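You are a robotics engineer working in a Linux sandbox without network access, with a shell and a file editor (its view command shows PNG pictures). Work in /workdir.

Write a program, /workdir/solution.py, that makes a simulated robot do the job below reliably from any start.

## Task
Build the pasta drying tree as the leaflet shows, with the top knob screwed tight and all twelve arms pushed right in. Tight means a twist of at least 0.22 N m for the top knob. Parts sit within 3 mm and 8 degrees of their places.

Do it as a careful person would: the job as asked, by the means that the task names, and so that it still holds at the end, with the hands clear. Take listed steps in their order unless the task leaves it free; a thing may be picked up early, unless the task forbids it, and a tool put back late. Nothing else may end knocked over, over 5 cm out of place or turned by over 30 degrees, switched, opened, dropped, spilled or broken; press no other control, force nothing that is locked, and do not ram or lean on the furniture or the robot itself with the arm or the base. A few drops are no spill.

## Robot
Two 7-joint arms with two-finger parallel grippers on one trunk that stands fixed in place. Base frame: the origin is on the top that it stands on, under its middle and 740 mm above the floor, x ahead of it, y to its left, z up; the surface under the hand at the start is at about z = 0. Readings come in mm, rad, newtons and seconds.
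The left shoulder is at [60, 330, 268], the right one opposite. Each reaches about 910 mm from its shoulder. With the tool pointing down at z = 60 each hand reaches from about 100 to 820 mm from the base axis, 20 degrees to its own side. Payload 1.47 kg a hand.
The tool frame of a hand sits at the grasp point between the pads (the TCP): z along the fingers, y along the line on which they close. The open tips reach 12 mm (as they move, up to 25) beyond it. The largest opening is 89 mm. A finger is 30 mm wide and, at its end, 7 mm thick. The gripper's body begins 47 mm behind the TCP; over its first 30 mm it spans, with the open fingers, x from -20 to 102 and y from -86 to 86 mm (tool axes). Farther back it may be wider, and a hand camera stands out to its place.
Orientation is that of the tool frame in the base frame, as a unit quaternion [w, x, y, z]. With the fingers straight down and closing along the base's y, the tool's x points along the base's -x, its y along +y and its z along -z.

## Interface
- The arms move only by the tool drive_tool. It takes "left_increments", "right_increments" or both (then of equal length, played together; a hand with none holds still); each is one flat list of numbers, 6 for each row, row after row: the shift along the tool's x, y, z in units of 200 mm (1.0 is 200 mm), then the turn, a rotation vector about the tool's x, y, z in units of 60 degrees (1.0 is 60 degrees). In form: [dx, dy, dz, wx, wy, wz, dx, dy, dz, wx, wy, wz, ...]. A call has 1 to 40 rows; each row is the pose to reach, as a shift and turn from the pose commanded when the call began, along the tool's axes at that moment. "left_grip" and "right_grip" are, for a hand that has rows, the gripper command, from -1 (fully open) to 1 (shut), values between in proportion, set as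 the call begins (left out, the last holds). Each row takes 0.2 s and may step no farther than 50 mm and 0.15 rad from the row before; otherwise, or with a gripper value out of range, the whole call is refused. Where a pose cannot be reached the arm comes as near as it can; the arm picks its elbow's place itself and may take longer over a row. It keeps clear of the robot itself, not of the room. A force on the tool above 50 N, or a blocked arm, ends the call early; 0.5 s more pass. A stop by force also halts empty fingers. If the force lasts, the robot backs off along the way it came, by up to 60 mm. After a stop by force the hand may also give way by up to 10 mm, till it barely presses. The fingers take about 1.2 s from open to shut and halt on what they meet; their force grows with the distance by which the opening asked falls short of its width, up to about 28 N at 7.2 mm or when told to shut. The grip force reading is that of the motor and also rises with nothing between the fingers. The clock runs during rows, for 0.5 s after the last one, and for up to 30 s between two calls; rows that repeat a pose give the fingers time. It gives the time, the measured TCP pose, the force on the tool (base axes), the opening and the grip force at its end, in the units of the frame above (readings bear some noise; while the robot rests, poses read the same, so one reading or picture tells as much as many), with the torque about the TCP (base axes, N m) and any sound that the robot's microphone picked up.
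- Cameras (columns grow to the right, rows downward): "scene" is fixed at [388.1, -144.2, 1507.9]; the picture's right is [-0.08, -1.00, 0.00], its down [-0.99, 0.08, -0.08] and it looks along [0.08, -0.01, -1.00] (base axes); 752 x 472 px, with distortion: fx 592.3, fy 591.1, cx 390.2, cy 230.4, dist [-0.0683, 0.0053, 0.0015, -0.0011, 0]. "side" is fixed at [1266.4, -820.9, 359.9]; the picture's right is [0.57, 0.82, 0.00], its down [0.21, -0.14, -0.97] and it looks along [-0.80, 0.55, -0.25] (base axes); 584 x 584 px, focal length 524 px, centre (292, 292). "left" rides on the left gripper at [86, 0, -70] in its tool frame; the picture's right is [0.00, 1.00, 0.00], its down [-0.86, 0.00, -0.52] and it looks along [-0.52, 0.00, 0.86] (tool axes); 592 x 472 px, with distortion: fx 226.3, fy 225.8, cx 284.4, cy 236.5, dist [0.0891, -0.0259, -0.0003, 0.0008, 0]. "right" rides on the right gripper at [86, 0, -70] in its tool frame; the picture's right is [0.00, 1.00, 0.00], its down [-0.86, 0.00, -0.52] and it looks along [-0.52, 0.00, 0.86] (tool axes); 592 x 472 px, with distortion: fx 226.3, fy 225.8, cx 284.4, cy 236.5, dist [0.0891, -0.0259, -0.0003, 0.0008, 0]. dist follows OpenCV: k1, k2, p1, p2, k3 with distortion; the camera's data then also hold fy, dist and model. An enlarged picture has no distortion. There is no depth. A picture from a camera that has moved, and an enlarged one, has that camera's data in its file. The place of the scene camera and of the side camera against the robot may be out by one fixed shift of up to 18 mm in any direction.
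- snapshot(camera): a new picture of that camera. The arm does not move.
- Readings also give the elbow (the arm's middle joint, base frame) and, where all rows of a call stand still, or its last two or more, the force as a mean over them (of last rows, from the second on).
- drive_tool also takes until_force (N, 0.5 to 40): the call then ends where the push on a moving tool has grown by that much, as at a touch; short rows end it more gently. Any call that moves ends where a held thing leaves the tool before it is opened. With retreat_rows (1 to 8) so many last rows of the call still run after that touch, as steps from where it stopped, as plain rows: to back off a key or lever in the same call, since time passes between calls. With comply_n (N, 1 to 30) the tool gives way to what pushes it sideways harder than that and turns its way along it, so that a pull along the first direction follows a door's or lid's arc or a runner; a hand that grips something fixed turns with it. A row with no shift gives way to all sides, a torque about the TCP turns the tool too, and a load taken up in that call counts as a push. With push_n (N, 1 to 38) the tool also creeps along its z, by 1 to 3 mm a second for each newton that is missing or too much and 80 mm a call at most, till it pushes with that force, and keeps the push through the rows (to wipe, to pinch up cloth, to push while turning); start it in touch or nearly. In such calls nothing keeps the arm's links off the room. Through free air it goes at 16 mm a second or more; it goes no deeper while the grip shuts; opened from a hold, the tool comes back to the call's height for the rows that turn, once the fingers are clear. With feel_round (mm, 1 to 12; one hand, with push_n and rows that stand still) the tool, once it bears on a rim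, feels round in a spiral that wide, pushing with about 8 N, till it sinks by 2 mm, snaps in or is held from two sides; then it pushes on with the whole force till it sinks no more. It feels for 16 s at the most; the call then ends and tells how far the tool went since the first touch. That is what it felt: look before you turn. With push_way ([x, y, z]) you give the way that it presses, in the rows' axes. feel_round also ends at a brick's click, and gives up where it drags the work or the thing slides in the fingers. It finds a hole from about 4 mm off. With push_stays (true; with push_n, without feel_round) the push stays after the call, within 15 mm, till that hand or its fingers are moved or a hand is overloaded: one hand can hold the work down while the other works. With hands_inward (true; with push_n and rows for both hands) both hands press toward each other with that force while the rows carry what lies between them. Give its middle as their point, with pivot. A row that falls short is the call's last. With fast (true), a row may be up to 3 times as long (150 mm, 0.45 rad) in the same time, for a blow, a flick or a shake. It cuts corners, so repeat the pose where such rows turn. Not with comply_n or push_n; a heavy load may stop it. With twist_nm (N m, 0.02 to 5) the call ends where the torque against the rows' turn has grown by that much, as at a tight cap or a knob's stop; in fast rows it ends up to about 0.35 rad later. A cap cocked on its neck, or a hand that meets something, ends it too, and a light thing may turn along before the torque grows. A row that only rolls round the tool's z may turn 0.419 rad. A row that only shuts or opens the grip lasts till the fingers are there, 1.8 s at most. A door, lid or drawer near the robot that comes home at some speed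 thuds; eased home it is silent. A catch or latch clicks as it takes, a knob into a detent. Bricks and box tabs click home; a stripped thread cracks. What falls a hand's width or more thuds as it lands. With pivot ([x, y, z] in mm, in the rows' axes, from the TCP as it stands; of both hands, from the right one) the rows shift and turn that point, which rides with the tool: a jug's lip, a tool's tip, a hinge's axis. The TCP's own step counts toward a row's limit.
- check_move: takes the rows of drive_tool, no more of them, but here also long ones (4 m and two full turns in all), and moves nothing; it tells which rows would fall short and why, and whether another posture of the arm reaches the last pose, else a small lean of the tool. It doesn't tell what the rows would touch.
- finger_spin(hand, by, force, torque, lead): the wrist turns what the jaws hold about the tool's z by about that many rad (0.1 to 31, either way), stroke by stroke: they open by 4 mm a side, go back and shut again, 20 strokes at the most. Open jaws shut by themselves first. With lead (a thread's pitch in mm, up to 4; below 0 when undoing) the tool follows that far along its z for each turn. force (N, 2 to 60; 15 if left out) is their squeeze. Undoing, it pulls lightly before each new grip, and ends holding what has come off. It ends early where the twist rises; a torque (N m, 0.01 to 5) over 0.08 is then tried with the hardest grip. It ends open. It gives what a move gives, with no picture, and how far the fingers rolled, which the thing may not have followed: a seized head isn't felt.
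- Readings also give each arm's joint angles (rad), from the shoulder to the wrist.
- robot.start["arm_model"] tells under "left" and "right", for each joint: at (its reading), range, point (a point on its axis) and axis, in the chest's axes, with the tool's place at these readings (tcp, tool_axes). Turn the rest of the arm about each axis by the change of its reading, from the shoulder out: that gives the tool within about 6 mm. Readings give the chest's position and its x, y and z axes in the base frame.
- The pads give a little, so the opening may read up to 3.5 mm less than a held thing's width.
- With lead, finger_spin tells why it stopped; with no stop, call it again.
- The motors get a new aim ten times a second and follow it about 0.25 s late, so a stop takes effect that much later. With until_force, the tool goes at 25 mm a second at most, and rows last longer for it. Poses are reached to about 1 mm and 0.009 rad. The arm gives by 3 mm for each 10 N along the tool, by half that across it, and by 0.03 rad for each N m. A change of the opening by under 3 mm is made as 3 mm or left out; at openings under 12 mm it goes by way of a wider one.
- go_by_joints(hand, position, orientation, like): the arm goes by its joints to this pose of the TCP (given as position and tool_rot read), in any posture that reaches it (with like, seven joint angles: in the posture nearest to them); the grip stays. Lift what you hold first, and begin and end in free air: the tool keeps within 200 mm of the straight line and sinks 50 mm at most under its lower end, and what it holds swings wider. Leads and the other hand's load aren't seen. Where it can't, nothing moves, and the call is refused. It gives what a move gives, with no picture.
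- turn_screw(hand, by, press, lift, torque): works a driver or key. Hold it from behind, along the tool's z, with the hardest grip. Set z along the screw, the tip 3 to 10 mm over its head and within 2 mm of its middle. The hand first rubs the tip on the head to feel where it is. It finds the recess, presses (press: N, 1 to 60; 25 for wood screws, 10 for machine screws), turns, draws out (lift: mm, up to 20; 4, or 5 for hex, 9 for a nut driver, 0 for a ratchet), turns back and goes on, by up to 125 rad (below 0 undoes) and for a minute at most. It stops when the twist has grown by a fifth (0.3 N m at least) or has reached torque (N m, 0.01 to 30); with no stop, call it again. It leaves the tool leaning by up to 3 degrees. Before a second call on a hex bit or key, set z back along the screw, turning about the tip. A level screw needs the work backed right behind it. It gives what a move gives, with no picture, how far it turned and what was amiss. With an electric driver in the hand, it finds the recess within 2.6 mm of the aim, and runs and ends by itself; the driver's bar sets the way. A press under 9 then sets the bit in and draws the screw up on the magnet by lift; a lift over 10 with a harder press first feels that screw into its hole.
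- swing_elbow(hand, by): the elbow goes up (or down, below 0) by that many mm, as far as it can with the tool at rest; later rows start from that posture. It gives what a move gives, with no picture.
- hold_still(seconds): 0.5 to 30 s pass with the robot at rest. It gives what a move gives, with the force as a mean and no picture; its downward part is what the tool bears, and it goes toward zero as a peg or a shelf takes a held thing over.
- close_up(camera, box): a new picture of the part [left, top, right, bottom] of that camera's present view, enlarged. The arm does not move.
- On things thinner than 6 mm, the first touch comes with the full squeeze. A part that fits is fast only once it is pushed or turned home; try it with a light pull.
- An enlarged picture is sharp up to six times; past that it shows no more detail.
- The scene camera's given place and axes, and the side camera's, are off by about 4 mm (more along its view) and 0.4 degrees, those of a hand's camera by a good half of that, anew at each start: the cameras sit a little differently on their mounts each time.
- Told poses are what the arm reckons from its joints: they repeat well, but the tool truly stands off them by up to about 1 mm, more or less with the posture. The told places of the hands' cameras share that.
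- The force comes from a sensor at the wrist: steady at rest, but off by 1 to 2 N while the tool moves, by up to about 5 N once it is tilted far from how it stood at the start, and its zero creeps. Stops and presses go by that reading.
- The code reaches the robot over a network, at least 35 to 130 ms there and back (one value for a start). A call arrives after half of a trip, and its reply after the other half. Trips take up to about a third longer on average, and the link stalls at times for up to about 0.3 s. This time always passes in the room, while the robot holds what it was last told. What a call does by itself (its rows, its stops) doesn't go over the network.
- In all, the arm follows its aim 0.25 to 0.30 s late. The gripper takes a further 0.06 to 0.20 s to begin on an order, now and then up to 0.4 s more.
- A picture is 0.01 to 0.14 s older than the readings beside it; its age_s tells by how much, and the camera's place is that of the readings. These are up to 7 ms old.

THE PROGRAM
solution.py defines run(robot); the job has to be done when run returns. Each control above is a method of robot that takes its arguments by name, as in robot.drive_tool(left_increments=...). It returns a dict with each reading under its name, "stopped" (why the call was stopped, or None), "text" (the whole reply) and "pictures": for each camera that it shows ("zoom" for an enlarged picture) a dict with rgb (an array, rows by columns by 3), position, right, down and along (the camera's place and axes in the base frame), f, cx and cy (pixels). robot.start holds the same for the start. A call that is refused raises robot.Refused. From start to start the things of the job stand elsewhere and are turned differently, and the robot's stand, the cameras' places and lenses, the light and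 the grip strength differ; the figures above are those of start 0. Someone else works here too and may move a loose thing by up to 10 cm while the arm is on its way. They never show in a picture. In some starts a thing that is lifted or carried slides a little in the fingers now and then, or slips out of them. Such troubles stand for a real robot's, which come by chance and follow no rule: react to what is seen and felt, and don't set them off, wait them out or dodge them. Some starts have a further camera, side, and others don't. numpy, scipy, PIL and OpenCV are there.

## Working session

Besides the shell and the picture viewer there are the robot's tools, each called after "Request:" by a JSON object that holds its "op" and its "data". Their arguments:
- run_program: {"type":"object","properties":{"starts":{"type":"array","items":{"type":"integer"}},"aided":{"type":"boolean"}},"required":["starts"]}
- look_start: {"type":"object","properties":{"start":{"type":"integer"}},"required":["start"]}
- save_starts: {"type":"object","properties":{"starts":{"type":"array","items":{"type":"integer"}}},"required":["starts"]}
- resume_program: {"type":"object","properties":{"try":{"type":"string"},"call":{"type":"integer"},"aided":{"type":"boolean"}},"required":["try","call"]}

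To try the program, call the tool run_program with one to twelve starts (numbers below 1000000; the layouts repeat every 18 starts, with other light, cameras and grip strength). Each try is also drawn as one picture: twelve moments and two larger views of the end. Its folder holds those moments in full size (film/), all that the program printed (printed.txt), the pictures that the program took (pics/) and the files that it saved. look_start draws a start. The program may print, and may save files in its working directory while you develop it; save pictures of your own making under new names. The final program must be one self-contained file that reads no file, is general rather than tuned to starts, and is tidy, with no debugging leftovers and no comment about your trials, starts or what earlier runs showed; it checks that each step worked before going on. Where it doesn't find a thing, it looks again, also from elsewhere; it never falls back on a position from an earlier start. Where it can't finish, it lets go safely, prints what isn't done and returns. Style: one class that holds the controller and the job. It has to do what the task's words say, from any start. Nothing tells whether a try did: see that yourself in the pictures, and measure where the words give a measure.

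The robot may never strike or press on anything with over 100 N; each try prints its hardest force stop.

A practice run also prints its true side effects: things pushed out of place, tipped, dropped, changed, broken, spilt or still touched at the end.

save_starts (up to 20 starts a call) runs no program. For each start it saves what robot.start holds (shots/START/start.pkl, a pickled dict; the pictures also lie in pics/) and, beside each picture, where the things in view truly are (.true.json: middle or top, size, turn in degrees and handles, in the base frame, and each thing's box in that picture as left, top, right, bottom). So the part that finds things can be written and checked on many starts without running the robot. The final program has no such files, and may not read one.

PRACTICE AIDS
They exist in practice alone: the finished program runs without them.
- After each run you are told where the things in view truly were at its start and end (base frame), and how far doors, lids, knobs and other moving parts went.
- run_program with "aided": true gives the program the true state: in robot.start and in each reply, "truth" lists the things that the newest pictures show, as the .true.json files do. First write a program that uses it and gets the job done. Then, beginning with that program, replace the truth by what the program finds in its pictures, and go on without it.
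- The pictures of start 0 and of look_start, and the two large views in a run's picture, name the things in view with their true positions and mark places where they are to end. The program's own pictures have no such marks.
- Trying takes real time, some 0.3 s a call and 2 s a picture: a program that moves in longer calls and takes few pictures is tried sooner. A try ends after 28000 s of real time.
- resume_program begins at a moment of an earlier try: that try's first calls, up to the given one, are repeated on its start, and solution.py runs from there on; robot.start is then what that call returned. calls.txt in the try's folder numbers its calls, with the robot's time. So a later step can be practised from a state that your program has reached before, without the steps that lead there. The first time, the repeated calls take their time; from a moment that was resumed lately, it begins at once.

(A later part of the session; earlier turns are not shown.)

```bash
cd /workdir; cat src/f_job.py
```

```text
    # ----- taking and putting down

    def grips(self, name, T, awkward):
        """Poses of the tool in a loose part's frame; awkward ones serve only to bring the part to a better place."""
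        if name not in RODS:
            return [downward(UP * (GRIPS[name][2] - 12 + 7 * np.sin(lean)), side * 30 * DEG, lean) @ shift(z=-12)
                    for lean in np.array((0, 25, 45) if awkward else (0,)) * DEG for side in range(12)
                    if name != 'foot' or side % 6 in (0, 1, 5)]
        along, above = dict(post=(120, 8), wand=(95, 16), arm=(75, None))[name]
        if awkward:
            above = fingertip(GRIPS[name][0]) - min(middle(name, T)[2] + 1, bulk(name)[2] + 3)
            return [flip @ rod_grip(along, above, lean * DEG) for lean in (0, 25)
                    for flip in (np.eye(4), shift(z=2 * along) @ turn(y=np.pi))]
        if name == 'arm':
            return [flip @ shift(z=-11 * (self.setbacks % 2)) @ ARM_GRIP for flip in (np.eye(4), END_FOR_END)]
        return [rod_grip(along, max(above, 27 - middle(name, T)[2]), lean * DEG) for lean in (40, 30, 50)]

    def best_grip(self, hand, part, awkward):
        """The cost of the best way in which a hand can take a part, and that grip."""
        name, T, _ = part
        width, rated = GRIPS[name][1], []
        others = np.array([capsule(*other[:2]) for other in self.loose if other is not part] + [np.r_[[-1e4] * 6, 0]])
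        tips = [(x, side * (width / 2 + 5), fingertip(width) - 5) for x in (-9, 0, 9) for side in (1, -1)]
        for i, grip in enumerate(self.grips(name, T, awkward)):
            at = put(T @ grip, tips)
            cost = (max(0, 13 - capsule_gaps(at, others).min()) / 3) ** 2
            if awkward:
                cost += 4 * (1 + (T @ grip)[2, 2]) * (1 + 3 * (name in RODS))
            elif name in ('post', 'wand'):
                cost += 3 * (i > 0)
            if name not in RODS:
                cost += 2 * (self.bare[cells_under(at)] <= 0).mean()
            rated.append((cost + self.effort(hand, [short_of(name, T @ grip, 70), T @ grip], width=width), grip))
        return min(rated, key=lambda option: option[0])

    def hover(self, hand, part, grip):
        """Brings the open hand over a part and measures that part."""
        name, T, _ = part
        above = short_of(name, T @ grip, 70)
        view = [np.r_[middle(name, T), put(above, CAMERA[:3, 3]), 70]]
        if self.opening(hand) > GRIPS[name][1] + 20:
            self.grip([hand], GRIPS[name][1])
        self.reach(hand, [above, T @ grip], view, width=GRIPS[name][1])
        self.move({hand: above}, width=GRIPS[name][1], rest=2)
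        return self.measure(hand, part)

    def take(self, hand, part, awkward):
        """Takes the part under the hand, with the grip that is nearest to the hand's pose."""
        name, T, _ = part
        goal = min((T @ grip for grip in self.grips(name, T, awkward)),
                   key=lambda G: np.linalg.norm(offset(inv(self.tool(hand)) @ G)[3:]))
        if name not in RODS:
            goal = pose(put(goal, 12 * UP), self.tool(hand)[:3, :3]) @ shift(z=-12)
        self.move({hand: short_of(name, goal, 42)})
        if not self.lower(hand, goal, 5):
            self.rise([hand], 1.5)
        short = np.linalg.norm((self.tool(hand) - goal)[:3, 3])
        if short < 6:
            self.grip([hand], 0, 2)
        self.log('take', hand, name, offset(inv(goal) @ self.tool(hand))[:3], self.opening(hand))  #D
        self.forget(part)
        if short >= 6 or abs(self.opening(hand) - GRIPS[name][0]) > 3.5:
            self.grip([hand], GRIPS[name][1])
            self.move({hand: short_of(name, goal, 80)})
            self.suspect(middle(name, T), 130)
            self.phantoms.append((name, middle(name, T)))
            raise RuntimeError(f'the {hand} hand did not get hold of the {name}')
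        if name == 'arm' and T[:3, 2] @ goal[:3, 0] > 0:
            T = T @ END_FOR_END
        hold, self.source[hand], self.passing[hand] = inv(self.tool(hand)) @ T, T, awkward and name != 'foot'
        centre = (0, 0, np.clip((inv(T) @ goal)[2, 3], 0, length(name)))
        self.held[hand] = name, shift(y=-put(hold, centre)[1]) @ hold
        if name not in RODS:
            self.bare[np.linalg.norm(MAP - T[:3, 3], axis=2) < bulk(name)[2] + 20] = 2
        if name != 'foot':
            self.rise([hand], 12, 6)
            self.move({hand: short_of(name, self.tool(hand), 70)}, rest=0)
            self.still_holds(hand)

    def let_go(self, hand, back=0., up=75.):
        """Opens the fingers and takes them clear: back along themselves, then up."""
        self.grip([hand], GRIPS[self.held[hand][0]][1], 1)
        self.held[hand] = None
        if back:
            self.move({hand: self.tool(hand) @ shift(z=-back)}, 15, 0)
        self.rise([hand], up, 15)

    def put_away(self, hand, user, avoid=None):
        """Lays the held part where the hand named user can take it well: an arm into a rack, if one has room."""
        def way(T):
            return [shift(z=80) @ T @ inv(hold), T @ inv(hold)]

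        name, hold = self.held[hand]
        options = [(15, self.source[hand])] + [(0, T) for T in self.handy_places({hand, user}, name, avoid)]
        for slot in self.slots * (name == 'arm'):
            cost = self.best_grip(user, (name, slot, 0), False)[0] + self.crowding(middle(name, slot)) - 16
            options += [(cost, slot), (cost, slot @ END_FOR_END)]
        place = min(options, key=lambda option: option[0] + self.effort(hand, way(option[1])))[1]
        self.log('put_away', hand, user, name, middle(name, place))  #D
        self.reach(hand, way(place))
        self.check_hold(hand)
        goal = place @ inv(self.held[hand][1])
        self.move({hand: shift(z=30) @ goal})
        self.lower(hand, shift(z=-1.5) @ goal, 3)
        self.let_go(hand)
        self.note(name, place, 2.)
        self.slots = [T for T in self.slots if np.linalg.norm(middle('arm', T) - middle(name, place)) > 15]

    def crowding(self, places):
        """How much the tree, once it has its arms, is in the way of a hand at some places."""
        return 0. if self.tree is None else np.maximum(0, 300 - np.linalg.norm((places - self.tree[:3, 3])[..., :2], axis=-1)) / 10

    def free_room(self, ignore=()):
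        """For each cell of the map, the radius of the bare table around it, if some parts were gone."""
        bare, taken = self.bare > 0, np.zeros(MAP_SHAPE[:2], bool)
        for part in self.loose:
            gaps = capsule_gaps(MAP, capsule(*part[:2])[None] * (1, 1, 0, 1, 1, 0, 1))
            if any(part is gone for gone in ignore):
                bare |= gaps < 28
            else:
                taken |= gaps < 4
        if self.tree is not None:
            taken |= np.linalg.norm(MAP - self.tree[:3, 3] * (1, 1, 0), axis=2) < 110
        bare = ndimage.median_filter(bare & ~taken, 3) & ndimage.binary_erosion(self.table, iterations=2)
        return ndimage.distance_transform_edt(bare) * MAP_CELL

    def handy_places(self, hands, name, avoid):
        """Some poses on the bare table for a part, well within the reach of some hands."""
        free = self.free_room() > (38 if name in RODS else 52)
        if avoid is not None:
            free &= np.linalg.norm(MAP - avoid, axis=2) > (200 if name in RODS else 140)
        spots, places = MAP[free], []
        cost = np.max([np.abs(np.linalg.norm((spots - SHOULDER[hand])[:, :2], axis=1) - 420) for hand in hands], 0)
        cost += np.maximum(0, 200 - spots[:, 0]) + self.crowding(spots) * (20 if name in RODS else 5)
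        for at in spots[np.argsort(cost + 80 * self.random.random(len(cost)))]:
            for angle in np.arange(6) * 60 * DEG + self.random.random():
                T = (level(at + bulk(name)[2] * UP, heading(angle)) @ shift(z=-length(name) / 2) if name in RODS
                     else shift(*at) @ turn(z=angle))
                places += [T] * bool(free[cells_under(put(T, np.linspace(0, length(name), 9)[:, None] * UP))].all())
            if len(places) >= 24:
                break
        return places

    def holder(self, name):
        return next((hand for hand in HANDS if self.held[hand] and self.held[hand][0] == name), None)

    def best_take(self, part, awkward, later=None):
        """Cost, hand and grip of the best way to take a part; later tells each hand's cost of what follows."""
        options = [(cost + (later[hand] if later else 0), hand, grip) for hand in HANDS if not self.held[hand]
                   for cost, grip in [self.best_grip(hand, part, awkward)]]
        self.log('  takes', part[0], awkward, later, [(h, round(c, 1)) for c, h, _ in options])  #D
        return min(options, key=lambda option: option[0], default=(np.inf, None, None))

    def pick_up(self, part, awkward, later=None):
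        """Takes a part with the hand that suits it best, and returns that hand."""
        cost, hand, grip = self.best_take(part, awkward, later)
        if cost == np.inf:
            self.forget(part)
            self.suspect(middle(*part[:2]), 130)
            raise RuntimeError(f'the {part[0]} is out of reach')
        self.take(hand, self.hover(hand, part, grip), awkward)
        return hand

    # ----- the foot and the trunk

    def movable(self):
        """The parts that may be laid elsewhere to make room for the foot: those that lie flat on the table."""
        return [part for part in self.loose if part[0] not in RODS or part[0] == 'arm' and middle(*part[:2])[2] < 9]

    def choose_site(self, foot):
        """A place for the tree at which the hands can face each other, away from the shoulders and the rods."""
        def apart(point):
            return np.linalg.norm((places - point)[:, :2], axis=1)

        def beyond(value, scale):
            return (np.maximum(0, value) / scale) ** 2

        here, room = foot[1][:3, 3] * (1, 1, 0), self.free_room(self.movable())
        places, room = np.vstack([here, MAP[room > 82]]), np.r_[99, room[room > 82]]
        obstacles = sum(in_the_way(part, places) for part in self.movable() if part is not foot)
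        toil = ((apart(here) > 0) * (2.5 + apart(here) / 400 + obstacles + beyond(97 - room, 6))
                + sum(beyond(330 - apart(SHOULDER[hand]), 25) for hand in HANDS)
                + sum(np.maximum(0, 240 - apart(middle(name, T))) / {'arm': 120, 'wand': 80}.get(name, np.inf)
                      for name, T, _ in self.loose))
        x, y = places[:, 0], np.abs(places[:, 1])
        guess = toil + beyond(330 - x, 70) + beyond(x - 480, 60) + beyond(y - 230, 70)
        rated = []
        for i in np.argsort(guess):
            if len(rated) < 12 and all(np.linalg.norm(places[i] - place) > 35 for _, place in rated):
                rated.append((1.5 * self.facing_costs(places[i]).min() + toil[i], places[i]))
                self.log('site', places[i], rated[-1][0], toil[i], room[i])  #D
                if min(cost for cost, _ in rated) < guess[i] + 1:
                    break
        cost, site = min(rated, key=lambda option: option[0])
        if cost > 18 and self.setbacks < 2:
            self.suspect((300, 0, 0), 300)
            self.glance(self.unseen * self.table * (self.bare <= 0))
            raise RuntimeError('no good place for the tree is known')
        return site

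    def place_foot(self):
        """Leaves the foot where it is or, if the tree could not be built there, brings it to a better place."""
        if not self.holder('foot'):
            foot = self.find('foot')
            self.site = self.choose_site(foot)
            if np.linalg.norm(self.site[:2] - foot[1][:2, 3]) < 1:
                self.forget(foot)
                self.tree = foot[1]
                return
            for part in self.movable():
                if part is not foot and in_the_way(part, self.site[None]):
                    hand = self.pick_up(part, True)
                    self.put_away(hand, hand, self.site)
            later = {hand: min(self.effort(hand, [downward(self.site + z * UP, side) for z in (110, 45)]) for side in range(6))
                     for hand in HANDS}
            self.pick_up(self.find('foot'), True, later)
        hand = self.holder('foot')
        self.carry_foot(hand)
        T = self.tool(hand) @ self.held[hand][1]
        self.let_go(hand)
        foot = self.measure(hand, ('foot', shift(*T[:2, 3]) @ turn(z=bearing(T[:3, 0])), 1))
        if np.linalg.norm(foot[1][:3, 3] - self.site) > 15:
            raise RuntimeError('the foot did not get to its place')
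        self.forget(foot)
        self.tree = foot[1]

    def carry_foot(self, hand):
        """Carries the heavy foot to the site, upright and low over the table, and sets it down."""
        def carried(spin):
            return [shift(*place + height * UP) @ turn(z=angle) @ shift(*-here) @ self.tool(hand)
                    for place, angle in zip(way, np.linspace(0, spin, len(way)))]

        def leeway(spin):
            Q, least = self.joints(hand)[None], 1.
            for T in carried(spin)[2::3]:
                Q, there = follow(hand, Q, T)
                least = min(least, joint_room(Q).min() if there[0] else -1, Q[0, 3] - .4)
            return min(least, .5) - abs(spin) / 20

        here = (self.tool(hand) @ self.held[hand][1])[:3, 3] * (1, 1, 0)
        posts = np.array([(0, 0, 0, 0, 0, 0, 55)] + [np.r_[np.tile(SHOULDER[h] * (1, 1, 0), 2), 64] for h in HANDS])
        ways = [np.vstack([np.linspace(here, via, 12, False), np.linspace(via, self.site, 24)])
                for via in [(2 * here + self.site) / 3] + [here + 150 * heading(k * 15 * DEG) for k in range(24)]]
        way = max(ways, key=lambda way: min(capsule_gaps(way[3:], posts).min(), 110)
                  - np.linalg.norm(np.diff(way, axis=0), axis=1).sum() / 100)
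        height = 8 if (self.free_room()[cells_under(way)] > 80).all() else 40
        rows = carried(max(np.arange(-120, 121, 30) * DEG, key=leeway))
        self.make_way(OTHER[hand], np.array([np.r_[place, place + 400 * UP, 130] for place in way[::5]]))
        self.rise([hand], height, 5)
        for first in range(0, 36, 9):
            self.still_holds(hand)
            if not self.drive({hand: rows[first:first + 9]}):
                break
        self.still_holds(hand)
        self.lower(hand, shift(z=-height - 3) @ self.tool(hand), 14)

    def seatings(self, name, hold):
        """For each turn in which a part fits: that turn, and the tool's poses on the way there."""
        entry = 44 if name in RODS else 294
        heights = np.array([entry + (60 if name in RODS else 65), entry + 30, SEATS[name][2, 3] + 6 * (name == 'cherry')])
        count = 6 if name in ('post', 'cherry', 'walnut') else 12
        for spin in np.arange(count) * 2 * np.pi / count:
            poses = [self.tree @ shift(SEATS[name][0, 3], 0, z) @ turn(z=spin) @ inv(hold) for z in heights]
            yield spin, poses + [poses[-1] @ shift(z=-55)] * (name in RODS)

    def best_seating(self, hand, name, hold):
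        """Cost, turn and tool poses of the best way to fit a part; the wand's fingers have to pass the post."""
        options = [(self.effort(hand, poses, load=(name, hold), things=self.standing()[int(name not in RODS):])
                    + 6 * max(0, .3 + poses[-1][:3, 2] @ self.tree[:3, 0]) * (name == 'wand'), spin, poses)
                   for spin, poses in self.seatings(name, hold)]
        return min(options, key=lambda option: option[0])

    def over_tree(self):
        """The space that a hand needs over the tree, as capsules."""
        return [np.r_[put(self.tree, [300 * UP, 500 * UP]).ravel(), 125]]

    def mount_part(self, name):
        """Puts one of the trunk's parts in its place. The knob stays in the fingers."""
        later = {hand: self.best_seating(hand, name, inv(self.grips(name, shift(z=22), False)[0]))[0] for hand in HANDS}
        user = min(HANDS, key=later.get)
        if not self.holder(name):
            part = self.find(name)
            if self.best_take(part, False, later)[0] > self.best_take(part, True)[0] + later[user] + 6:
                self.put_away(self.pick_up(part, True), user)
            self.pick_up(self.find(name), False, later)
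        hand = self.holder(name)
        hold = self.held[hand][1]
        _, spin, poses = self.best_seating(hand, name, hold)
        entry = shift(SEATS[name][0, 3], 0, 44 if name in RODS else 294)
        view = [np.r_[put(self.tree @ entry, (0, 0, 0)), put(poses[0], CAMERA[:3, 3]), 50]] + self.over_tree()
        self.passing[hand] = self.setbacks % 2 == 1
        self.reach(hand, poses, view, things=self.standing()[int(name not in RODS):])
        if name == 'knob':
            self.screw(hand, -2.4 - self.wrist(hand))
            spin = bearing((inv(self.tree) @ self.tool(hand) @ hold)[:3, 0])
        aim, beyond = self.aim_part(hand, entry, spin)
        if not any(self.slide_in(hand, shift(*aside * beyond) @ aim) for aside in (0, 2.3, -2.3, 4.6, -4.6)):
            self.rise([hand], 60, 15)
            raise RuntimeError(f'the {name} does not go in')
        self.passing[hand] = False
        if name in RODS:
            self.drop_rod(hand)
        elif name != 'knob':
            self.let_go(hand, up=365 - self.tool(hand)[2, 3])
        self.fitted.append(name)

    def aim_part(self, hand, entry, spin):
        """Holds a part over its place. Returns its pose as it enters, and the way in which the camera is least sure."""
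        name, hold = self.held[hand]
        frame = self.tree @ entry
        self.go({hand: frame @ shift(z=14 if name in RODS else 65) @ turn(z=spin) @ inv(hold)}, 15)
        if name == 'post':
            shapes, shown, sigma = [(SHAPES['foot'], inv(entry))], (26, -26, 4), [6, 6, .5, 1e-4, 1e-4, .08]
        elif name == 'wand':
            shapes, shown, sigma = [(CUP, shift(z=-26))], (20, -26, 4), [4, 4, .5, 1e-4, 1e-4, 1e-4]
        else:
            shapes, shown, sigma = [(self.stack(185), inv(entry))], (30, -75, 4), [4, 4, .5, .01, .01, .05]
        picture = self.check_hold(hand, put(frame, np.vstack([rim(shown[0], False, 8)[0] + z * UP for z in shown[1:]])))
        frame = self.locate(hand, picture, shapes, frame, sigma)[0]
        if name != 'wand':
            self.tree = frame @ inv(entry)
            self.tree[2, 3] = 0
        return frame @ turn(z=spin), unit((frame - picture['eye'])[:3, 3] * (1, 1, 0))

    def slide_in(self, hand, frame):
        """Lowers the held part from the pose at which it enters; tells whether it went in. If not, it is lifted again."""
        name, hold = self.held[hand]
        self.move({hand: frame @ shift(z=10) @ inv(hold)}, 15, 0)
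        self.move({hand: frame @ shift(z=4) @ inv(hold)}, 4)
        self.tare([hand])
        seat = SEATS[name][2, 3] - (44 if name in RODS else 294) + {'cherry': 6, 'knob': 7.5}.get(name, 0)
        frames, holds = {hand: frame}, {hand: hold}
        for _ in range(4):
            careful = (0, 100) if name in RODS + ('knob',) else (-seat - 16, 100)
            self.lower(hand, frames[hand] @ shift(z=seat - 2 * (name != 'cherry')) @ inv(hold), 5, careful)
            self.still_holds(hand)
            height = (inv(frame) @ self.tool(hand) @ hold)[2, 3]
            self.log('seat', name, height, height - seat, self.force(hand))  #D
            if name == 'knob':
                return self.start_thread(hand)
            if height < (-7 if name == 'post' else seat + 2.5):
                return True
            if not self.wriggle(frames, holds, height - 2.5):
                break
        self.rise([hand], 6 - self.press(frames, holds, 0)[0][0], 5)
        return False

    def wriggle(self, frames, holds, floor):
        """Turns a part that is stuck to and fro under a light push; tells whether it sank to floor."""
        hand, = frames
        twists = [side * (base + step) for base in range(0, 6 + 12 * min(self.setbacks, 2), 6)
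                  for side in (1, -1) for step in (3, 6)]
        for change in np.diff([0] + twists) * DEG:
            if self.press(frames, holds, 6, floor)[0][0] < floor:
                return True
            turned = frames[hand] @ turn(z=change)
            self.move({hand: turned @ inv(frames[hand]) @ self.tool(hand)})
            frames[hand] = turned
        return self.press(frames, holds, 6, floor)[0][0] < floor

    def drop_rod(self, hand):
        """Lets the post or the wand, which a firm grip may jam, slide home by its weight, and makes sure that it did."""
        name, gripping = self.held[hand][0], self.tool(hand)
        seat = self.tree @ SEATS[name]
        self.grip([hand], GRIPS[name][0] + 6, 2)
        self.let_go(hand, 55, 40)
        picture = self.picture(hand, put(seat, [(x, y, z) for x in (-20, 20) for y in (-20, 20) for z in (15, .9 * length(name))]))
        x, share = fit(lambda x: [(SHAPES[name], seat @ nudge(x), picture)], [2, 2, 8, .02, .02, .05])
        self.log('stands', name, x[:3], np.degrees(x[3:]), share)  #D
        self.draw(picture, [(SHAPES[name], seat @ nudge(x))])  #D
        if share[0] < .4:
            self.suspect(self.tree[:3, 3], 250)
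            raise RuntimeError(f'the {name} does not stand')
        if name == 'post' and x[2] > 4:
            self.move({hand: gripping @ shift(z=-40)})
            self.move({hand: gripping}, 10)
            self.grip([hand], 0, 1)
            self.held[hand] = name, inv(self.tool(hand)) @ seat @ nudge(x)
            self.rise([hand], 60, 8)
            raise RuntimeError('the post is stuck')

    def screw(self, hand, angle, lead=0., rest=0, **options):
        """Turns the tool clockwise about the tree's axis and lowers it along a thread; tells whether it got there."""
        angles = np.linspace(0, -angle, int(abs(angle) / .14) + 2)[1:]
        rows = [self.tree @ shift(z=lead * a / (2 * np.pi)) @ turn(z=a) @ inv(self.tree) @ self.tool(hand) for a in angles]
        return self.drive({hand: rows + rows[-1:] * rest}, **options)

    def bear_down(self, hand, force):
        """Pushes what the hand holds straight down with a force."""
        self.press({hand: shift(*self.tool(hand)[:3, 3])}, {hand: pose(R=self.tool(hand)[:3, :3].T)}, force)

    def start_thread(self, hand):
        """Gives the knob a first turn, and tells by a light pull whether its thread has caught."""
        self.bear_down(hand, 4)
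        self.screw(hand, 2.4 - self.wrist(hand), PITCH, twist_nm=.15)
        self.bear_down(hand, 0)
        self.move({hand: shift(z=3) @ self.tool(hand)}, 3, 3)
        caught = (self.force(hand) - self.zero[hand])[2] < -.9
        self.log('thread', self.force(hand) - self.zero[hand], self.tool(hand)[:3, 3], self.joints(hand))  #D
        self.rise([hand], -3 if caught else 6, 3)
        if not caught:
            self.screw(hand, -2.4 - self.wrist(hand), twist_nm=.15)
        return caught

    def screw_knob(self):
        """Turns the knob down in strokes till it is tight. Bearing down on it keeps the foot from turning along."""
        def twist():
            return self.now[hand + '_torque'][2] - free

        hand = self.holder('knob')
        if not hand:
            self.fitted.remove('knob')
            raise RuntimeError('the knob is gone')
        for _ in range(20):
            self.grip([hand], 48)
            T, back = self.tool(hand), -2.2 - self.wrist(hand)
            centred = downward(np.r_[self.tree[:2, 3], T[2, 3]], bearing(T[:3, 0]))
            self.move({hand: centred}, rest=0)
            self.drive({hand: [self.tool(hand) @ turn(z=a) for a in np.linspace(0, back, int(abs(back) / .4) + 2)[1:]]})
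            self.tare([hand])
            free = self.now[hand + '_torque'][2]
            self.grip([hand], 0, 1)
            self.still_holds(hand)
            ran = self.screw(hand, 2.2 - self.wrist(hand), PITCH, twist_nm=.12)
            self.log('stroke', self.tool(hand)[:3, 3], self.joints(hand), self.force(hand), round(twist(), 3), self.opening(hand), ran)  #D
            if not ran:
                self.bear_down(hand, 8)
                twists = []
                while len(twists) < 20 and max(twists, default=0) < .3:
                    self.screw(hand, .03, rest=2)
                    twists.append(twist())
                self.log('twists', np.array(twists), self.force(hand), self.tool(hand)[:3, 3])  #D
                if max(twists) > .26:
                    self.tight = True
                    self.let_go(hand, up=60)
                    return
        raise RuntimeError('the knob does not get tight')
```

```bash
cd /workdir; cat src/g_arms.py src/h_main.py
```

```text
    # ----- the arms

    def choose_arm(self, hand):
        """The taker, the arm, the grip and its awkwardness for the next arm that a hand is to get, or None.

        Each hand uses the arms on its own side, and first those that the tree will overhang."""
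        def farness(part):
            return np.subtract(*(np.linalg.norm(middle(*part[:2]) - SHOULDER[h]) for h in (hand, OTHER[hand])))

        share = sum(hole not in self.arms or hole + 6 not in self.arms for hole in range(6))
        least, choice = np.inf, None
        for rank, part in enumerate(sorted((part for part in self.loose if part[0] == 'arm'), key=farness)):
            for taker, awkward in product((h for h in HANDS if not self.held[h]), (False, True)[not racked(part[1]):]):
                toil = (rank / 4 + 25 * (rank >= share) + 20 * max(0, .8 - part[2]) - self.crowding(middle(*part[:2]))
                        + 8 * (taker != hand) + (12 if self.slots else 40) * (awkward or taker != hand))
                if toil < least:
                    cost, grip = self.best_grip(taker, part, awkward)
                    if cost + toil < least:
                        least, choice = cost + toil, (taker, part, grip, awkward)
        self.log('choose_arm', hand, least, choice and (choice[0], middle(*choice[1][:2]), choice[3]))  #D
        return choice

    def fetch_arm(self, hand):
        """Takes an arm out of a rack. One that lies elsewhere or out of this hand's reach is first brought to a rack."""
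        for _ in range(7):
            choice = self.choose_arm(hand)
            if choice is None and self.held[OTHER[hand]] and any(part[0] == 'arm' for part in self.loose):
                self.put_away(OTHER[hand], hand)
                continue
            if choice is None:
                self.forget(*(part for part in self.loose if part[0] == 'arm'))
                self.suspect(self.tree[:3, 3], 500)
                break
            taker, guess, grip, awkward = choice
            part = self.hover(taker, guess, grip)
            if racked(part[1]) == racked(guess[1]):
                self.take(taker, part, awkward)
                if awkward or taker != hand:
                    self.put_away(taker, hand)
                if racked(part[1]):
                    self.slots.append(level(middle(*part[:2]) * (1, 1, 0) + 22 * UP, part[1][:3, 2] * (1, 1, 0)) @ shift(z=-75))
                if self.held[hand]:
                    return
        raise RuntimeError(f'the {hand} hand did not get an arm')

    def plan_pair(self, tree, hole, samples=90):
        """The cost and the postures for both hands to fill a pair of holes."""
        rims = [put(tree, rim(158, False, 12)[0] + z * UP) for z in (223, 271)[:2 - hole % 2]]
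        things = np.vstack([capsule(name, tree @ SEATS[name]) for name in SEATS]
                           + [np.c_[ring, np.roll(ring, 1, 0), np.full(12, 8)] for ring in rims])
        stages = [shift(0, up, out) @ ARM_GRIP for up, out in ((70, 45), (0, HOME), (28, 105))] + [shift(z=HOME) @ END_PUSH]
        found = []
        for hand, end in pair(hole).items():
            poses = [tree @ hole_frame(end) @ T for T in stages]
            cost, ways = self.distinct(hand, *self.postures(hand, poses, things, samples=samples, width=24), 14, .02)
            if not len(cost):
                return np.inf, None
            centres, radii = (part[..., 7:len(ARM_BALLS), :] for part in np.split(
                np.array([[self.as_capsules(hand, q)[:, 3:] for q in way] for way in ways]), [3], axis=3))
            found.append((cost, ways, centres, radii[0, 0, :, 0]))
        (cost_l, ways_l, centres_l, radii_l), (cost_r, ways_r, centres_r, radii_r) = found
        apart = np.linalg.norm(centres_l[:, None, :, :, None] - centres_r[None, :, :, None], axis=-1)
        gap = (apart - radii_l[:, None] - radii_r).min((2, 3, 4))
        cost = np.where(gap > 25, np.maximum(cost_l[:, None], cost_r) + (np.maximum(0, 60 - gap) / 18) ** 2, np.inf)
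        i, j = np.unravel_index(np.argmin(cost), cost.shape)
        return cost[i, j], {'left': ways_l[i], 'right': ways_r[j]}

    def facing_costs(self, site):
        """The cost of filling a pair of holes at a site, for each of the facings; it counts their neighbours in."""
        costs = np.minimum([self.plan_pair(shift(*site) @ turn(z=facing), 0, 45)[0] for facing in FACINGS], 30)
        return .8 * costs + .2 * ndimage.maximum_filter1d(costs, 3, mode='constant', cval=30)

    def open_holes(self):
        """The holes of the pairs that are not done: those of the lower hub as long as it has any."""
        holes = [hole for hole in range(12) if not all(self.arms.get(end) for end in pair(hole).values())]
        return [hole for hole in holes if hole % 2] or holes

    def choose_pair(self):
        """The right hand's hole of the pair to be filled next. Turns the tree if no pair is handy."""
        def ease(hole, angle=0.):
            return np.interp(wrap(bearing(self.tree[:3, 0]) + angle + hole * 30 * DEG), FACINGS, self.ease, 30, 30)

        if self.ease is None or self.setbacks > 1:
            self.ease = self.facing_costs(self.tree[:3, 3])
            self.log('ease', self.ease.round(1))  #D
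        holes = self.open_holes()
        holes = [hole for hole in holes if any(end in self.arms for end in pair(hole).values())] or holes
        for _ in range(2):
            if min(map(ease, holes)) > self.ease.min() + 1:
                for hand in (hand for hand in HANDS if self.held[hand]):
                    self.put_away(hand, hand)
                self.turn_tree(min(np.arange(-90, 91, 5) * DEG, key=lambda angle: min(ease(hole, angle) for hole in holes) + abs(angle) / 3))
        best = min(holes, key=ease)
        self.log('pair', best, round(np.degrees(wrap(bearing(self.tree[:3, 0]) + best * 30 * DEG))), ease(best))  #D
        for hand, end in pair(best).items():
            if self.held[hand] and end in self.arms:
                self.put_away(hand, hand)
        return best

    def locate_hub(self, hand, picture, hole):
        """The tree's frame as a picture of a hole's hub shows it, and how sure that is."""
        hub, holes = shift(z=hole_frame(hole)[2, 3]), range(hole % 2, 12, 2)
        shapes = [(self.stack(hub[2, 3] - 20, [h for h in holes if h not in self.arms]), inv(hub))]
        shapes += [(SHAPES['arm'], inv(hub) @ hole_frame(h) @ shift(z=HOME)) for h in self.arms if self.arms[h]]
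        frame, share = self.locate(hand, picture, shapes, self.tree @ hub, [4, 4, .5, .01, .01, .07])
        return frame @ inv(hub), share

    def around_hole(self, hole, out):
        """Points that frame a hub and the line out of one of its holes."""
        return put(self.tree @ hole_frame(hole), [(x, y, z) for x in (-36, 36) for y in (-16, 16) for z in (-25, out)])

    def face_pair(self, hole):
        """Brings the hands to two opposite holes, with the empty ones open."""
        cost, ways = self.plan_pair(self.tree, hole)
        self.log('face', hole, cost)  #D
        if cost == np.inf or not any(self.enter(hand, ways[hand]) and self.travel(OTHER[hand], ways[OTHER[hand]][0])
                                     for hand in HANDS):
            raise RuntimeError('the hands found no way to the tree')
        empty = [hand for hand in HANDS if not self.held[hand]]
        if empty:
            self.grip(empty, 38)

    def aim_pair(self, hole):
        """The frames of two opposite holes, as each hand's camera shows them. An empty hand takes hold of the arm there."""
        def viewpoint(hand, end):
            """A held arm is seen best beside the trunk, on the side away from the wand."""
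            aside = np.copysign(35, -hole_frame(end)[0, 0])
            return self.tree @ hole_frame(end) @ (shift(aside, 20, 62) if self.held[hand] else shift(0, 45, 30)) @ ARM_GRIP

        for _ in range(3):
            self.go({hand: viewpoint(hand, end) for hand, end in pair(hole).items()}, 15)
            sights = {}
            for hand, end in pair(hole).items():
                points = self.around_hole(end, 190)
                picture = self.check_hold(hand, points) if self.held[hand] else self.picture(hand, points)
                sights[hand] = self.locate_hub(hand, picture, end)
            if self.settle(sights):
                break
        frames = {hand: sights[hand][0] @ hole_frame(end) for hand, end in pair(hole).items()}
        self.go({hand: frames[hand] @ (shift(z=45) @ inv(self.held[hand][1]) if self.held[hand] else shift(0, 25, HOME) @ ARM_GRIP)
                 for hand in HANDS}, 15)
        sag = {hand: 0 if self.arms[end] else 6 for hand, end in pair(hole).items() if not self.held[hand]}
        if sag:
            self.go({hand: frames[hand] @ shift(0, -sag[hand], HOME) @ ARM_GRIP for hand in sag}, 5, until_force=5)
            self.tare(sag)
            self.grip(sag, 0, 1)
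            self.move({hand: frames[hand] @ shift(z=HOME) @ ARM_GRIP for hand in sag}, 3)
        return frames

    def settle(self, sights):
        """Takes the mean of the tree's frames that the cameras tell, if they agree, else the surer one; tells which."""
        (worse, _), (better, _) = sorted(sights.values(), key=lambda sight: sight[1])
        apart = offset(inv(better) @ worse)
        agree = np.linalg.norm(apart[:3]) < 5 and abs(apart[5]) < 4 * DEG
        self.tree = better @ nudge(agree * apart / 2)
        self.tree[2, 3] = 0
        return agree

    def turn_tree(self, angle):
        """Turns the tree where it stands, by its upper hub, with the fingers over two empty holes."""
        def look():
            self.tree = self.locate_hub(hand, self.picture(hand, put(self.tree, rim(100, False, 8)[0] + 260 * UP)), 0)[0]
            self.tree[2, 3] = 0

        slack, (width, wide, height) = np.copysign(WIND_UP, angle), GRIPS['walnut']
        stages = [shift(z=80)] + [turn(z=a) for a in np.linspace(0, angle + slack, 4)]
        grips = [downward(put(SEATS['walnut'], height * UP), (hole + 3) * 30 * DEG) for hole in range(0, 12, 2)
                 if not any(end in self.arms for end in pair(hole).values())]
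        options = dict(things=self.standing()[:0], width=wide)
        cost, hand, grip = min(((self.effort(hand, [self.tree @ T @ grip for T in stages], **options), hand, grip)
                                for hand in HANDS for grip in grips), key=lambda option: option[0], default=(np.inf,) * 3)
        self.log('turn', np.degrees(angle), hand, cost)  #D
        if cost == np.inf:
            return
        sweep = [np.r_[put(self.tree, [240 * UP, 255 * UP]).ravel(), 170]]
        self.reach(hand, [self.tree @ T @ grip for T in stages], self.over_tree() + sweep, **options)
        self.move({hand: self.tree @ stages[0] @ grip}, width=wide, rest=2)
        look()
        self.move({hand: self.tree @ shift(z=50) @ grip})
        if self.lower(hand, self.tree @ grip, 5):
            self.grip([hand], 0, 1)
        start, gripped = self.tool(hand), abs(self.opening(hand) - width) < 3.5
        if gripped:
            self.screw(hand, -angle - slack, rest=2)
            self.log('  torque', self.now[hand + '_torque'], self.force(hand))  #D
            self.screw(hand, slack, rest=1)
            self.log('  torque', self.now[hand + '_torque'], self.force(hand))  #D
            self.tree = self.tree @ turn(z=offset(self.tool(hand) @ inv(start))[5])
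        self.grip([hand], wide, 1)
        self.rise([hand], 80, 15)
        look()
        if not gripped:
            raise RuntimeError(f'the {hand} hand did not get hold of the hub')

    def start_pair(self, hole):
        """Sticks the held arms into two opposite holes and presses them as far as the fingers' friction allows."""
        frames = self.aim_pair(hole)
        holds = {hand: inv(self.tool(hand)) @ frames[hand] @ shift(z=HOME) for hand in HANDS}
        # The camera is least sure of a tilt about the grip, so the tip feels for its hole that way.
        pivot = shift(z=100)
        for tilt in np.array([0, 1, -1, 2, -2]) * 2.3 * DEG:
            loose = [hand for hand in HANDS if self.held[hand]]
            if loose:
                holds.update({hand: self.held[hand][1] @ pivot @ turn(x=tilt) @ inv(pivot) for hand in loose})
                self.go({hand: frames[hand] @ shift(z=33) @ inv(holds[hand]) for hand in loose}, 6)
                self.tare(loose)
                self.press(frames, holds, 18, 2 * HOME + 10 * len(loose) - 8)
                for (hand, end), pull in zip(pair(hole).items(), self.press(frames, holds, -3)[1]):
                    if hand in loose and pull < -1.2:
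                        self.held[hand], self.arms[end] = None, False
        loose = [hand for hand in HANDS if self.held[hand]]
        if loose:
            self.move({hand: frames[hand] @ shift(z=48) @ inv(holds[hand]) for hand in loose}, 6)
        else:
            self.press(frames, holds, 30, 2 * HOME - 2)
            self.press(frames, holds, 0)
        if len(loose) < 2:
            self.grip([hand for hand in HANDS if hand not in loose], 38, 1)
        if loose:
            self.rise(HANDS, 75, 15)
            for hand in loose:
                self.put_away(hand, hand)
            raise RuntimeError('an arm did not go into its hole')

    def inspect_pair(self, hole):
        """Measures two opposite arms from two places each. Returns the holes' frames and the arms' poses."""
        def placed(x):
            return frames[hand] @ shift(z=26) @ turn(x=x[1] + .02, y=x[2]) @ shift(z=x[0] - 11)

        pictures, sights, frames, poses = {hand: [] for hand in HANDS}, {}, {}, {}
        for up, out in ((28, 28), (28, 105)):
            self.go({hand: self.tree @ hole_frame(end) @ shift(0, up, out) @ ARM_GRIP for hand, end in pair(hole).items()}, 20)
            for hand, end in pair(hole).items():
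                pictures[hand].append(self.picture(hand, self.around_hole(end, 185)))
        for hand, end in pair(hole).items():
            sights[hand] = self.locate_hub(hand, pictures[hand][0], end)
            frames[hand] = sights[hand][0] @ hole_frame(end)
            x, share = fit(lambda x: [(shape, T, picture) for picture in pictures[hand] for shape, T in (
                (SHAPES['arm'], placed(x)), (self.stack(200), sights[hand][0]))], [5, .045, .03])
            poses[hand] = placed(np.r_[np.clip(x[0], -2, 10), x[1:]])
            self.log('inspect', hand, offset(inv(frames[hand]) @ poses[hand])[2:5] * (1, 57.3, 57.3), share)  #D
            for picture in pictures[hand]:  #D
                self.draw(picture, [(SHAPES['arm'], poses[hand])])  #D
            if share[::2].mean() < .45:
                del self.arms[end]
                self.suspect(put(frames[hand], 90 * UP), 200)
        self.settle(sights)
        if not all(end in self.arms for end in pair(hole).values()):
            self.rise(HANDS, 45)
            raise RuntimeError('an arm is missing from its hole')
        return frames, poses

    def push_pair(self, frames, poses):
        """Pushes two opposite arms by their outer ends, lifting them level first; tells whether they feel right in."""
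        holds = dict.fromkeys(HANDS, inv(END_PUSH))
        self.go({hand: poses[hand] @ shift(0, 4, 28) @ END_PUSH for hand in HANDS}, 15, width=0)
        self.go({hand: poses[hand] @ shift(z=4) @ END_PUSH for hand in HANDS}, 8)
        self.tare(HANDS)
        self.press(poses, holds, 4, -12)
        self.move({hand: frames[hand] @ shift(z=(inv(frames[hand]) @ self.tool(hand) @ holds[hand])[2, 3]) @ END_PUSH
                   for hand in HANDS}, 3)
        radii, pushes = self.press(frames, holds, 37, 2 * HOME - 8)
        self.log('pressed', radii, radii.sum(), pushes)  #D
        self.press(frames, holds, 0)
        self.move({hand: frames[hand] @ shift(0, 5, 40) @ END_PUSH for hand in HANDS}, 10, 0)
        self.move({hand: frames[hand] @ shift(0, 40, 95) @ ARM_GRIP for hand in HANDS}, 15, 0, width=38)
        return pushes.min() > 33 and abs(radii.sum() - 2 * HOME + 3.5) < 2.3

    def fit_pair(self):
        """Fills two opposite holes at once, so that the two pushes cancel and the tree stays standing."""
        missing = 12 - len(self.arms) - sum(map(bool, self.held.values()))
        if not self.search({'arm': missing}, 1):
            self.search({'arm': min(missing, 2)}, 8)
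        hole = self.choose_pair()
        for hand, end in list(pair(hole).items()) * 2:
            if end not in self.arms and not self.held[hand]:
                self.fetch_arm(hand)
        if not all(self.held[hand] or end in self.arms for hand, end in pair(hole).items()):
            raise RuntimeError('the hands did not get an arm each')
        self.face_pair(hole)
        if any(self.held.values()):
            self.start_pair(hole)
        for pushes in range(3):
            frames, poses = self.inspect_pair(hole)
            home = pushes and all((inv(frames[hand]) @ poses[hand])[2, 3] < HOME + 1.4 for hand in HANDS)
            home = home or (pushes < 2 and self.push_pair(frames, poses))
            if home:
                break
        self.rise(HANDS, 45)
        if not home:
            raise RuntimeError('two arms are not right in')
        self.arms.update(dict.fromkeys(pair(hole).values(), True))

    # ----- the whole job

    def prepare(self):
        """Raises the hands, measures their cameras, maps the room and looks for the parts."""
        if self.room is None:
            goals = {}
            for hand in HANDS:
                out = (self.tool(hand)[:3, 3] - SHOULDER[hand]) * (1, 1, 0)
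                goals[hand] = pose(SHOULDER[hand] * (1, 1, 0) + unit(out) * min(np.linalg.norm(out), 560)
                                   + (430 + 30 * self.setbacks) * UP, self.tool(hand)[:3, :3])
            self.move(goals, 35, width=90)
            for hand in HANDS:
                self.calibrate(hand)
            for hand in HANDS:
                self.chart(hand, min((self.tool(hand) @ shift(y=y) for y in (90, -90)),
                                     key=lambda T: np.linalg.norm(T[:3, 3] - SHOULDER[hand])))
        self.search({name: 12 if name == 'arm' else 1 for name in LOOKS}, 7, .6)
        self.log('loose', sorted((name, middle(name, T).round().tolist(), round(c, 2)) for name, T, c in self.loose))  #D
        self.ready = True

    def steps_left(self):
        """What remains to be done, in the leaflet's order: words and action for each step."""
        steps = [('look for the parts', self.prepare)] * (not self.ready)
        steps += [('stand the foot', self.place_foot)] * (self.tree is None)
        steps += [(f'fit the {name}', partial(self.mount_part, name)) for name in SEATS if name not in self.fitted]
        steps += [('screw the knob tight', self.screw_knob)] * (not self.tight)
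        loose = sum(not self.arms.get(hole) for hole in range(12))
        return steps + [(f'push in {loose} arms', self.fit_pair)] * bool(loose)

    def build(self):
        """Works through the steps. One that fails is tried again, several times."""
        while self.steps_left() and self.setbacks < 7:
            words, step = self.steps_left()[0]
            self.checkpoint(words)  #D
            try:
                for hand in (hand for hand in HANDS if self.held[hand] and self.passing[hand]):
                    self.put_away(hand, hand)
                step()
                self.setbacks, self.dead_ends = 0, []
            except (RuntimeError, self.robot.Refused) as trouble:
                print(f'Could not {words}: {trouble}')
                self.setbacks += 1
        self.finish()
        if self.steps_left():
            print('Not done:', '; '.join(words for words, _ in self.steps_left()))
        else:
            print('The tree is built.')

    def finish(self):
        """Puts down what the hands still hold and takes them clear."""
        for hand in HANDS:
            for _ in range(3):
                try:
                    if self.held[hand] and self.held[hand][0] in self.fitted + ['foot']:
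                        self.let_go(hand)
                    elif self.held[hand]:
                        self.put_away(hand, hand)
                    if self.tree is not None:
                        self.make_way(hand, np.array([np.r_[self.tree[:3, 3], put(self.tree, 200 * UP), 170]]))
                    break
                except (RuntimeError, self.robot.Refused) as trouble:
                    print(f'Could not clear the {hand} hand: {trouble}')


def run(robot):
    TreeBuilder(robot).build()
```

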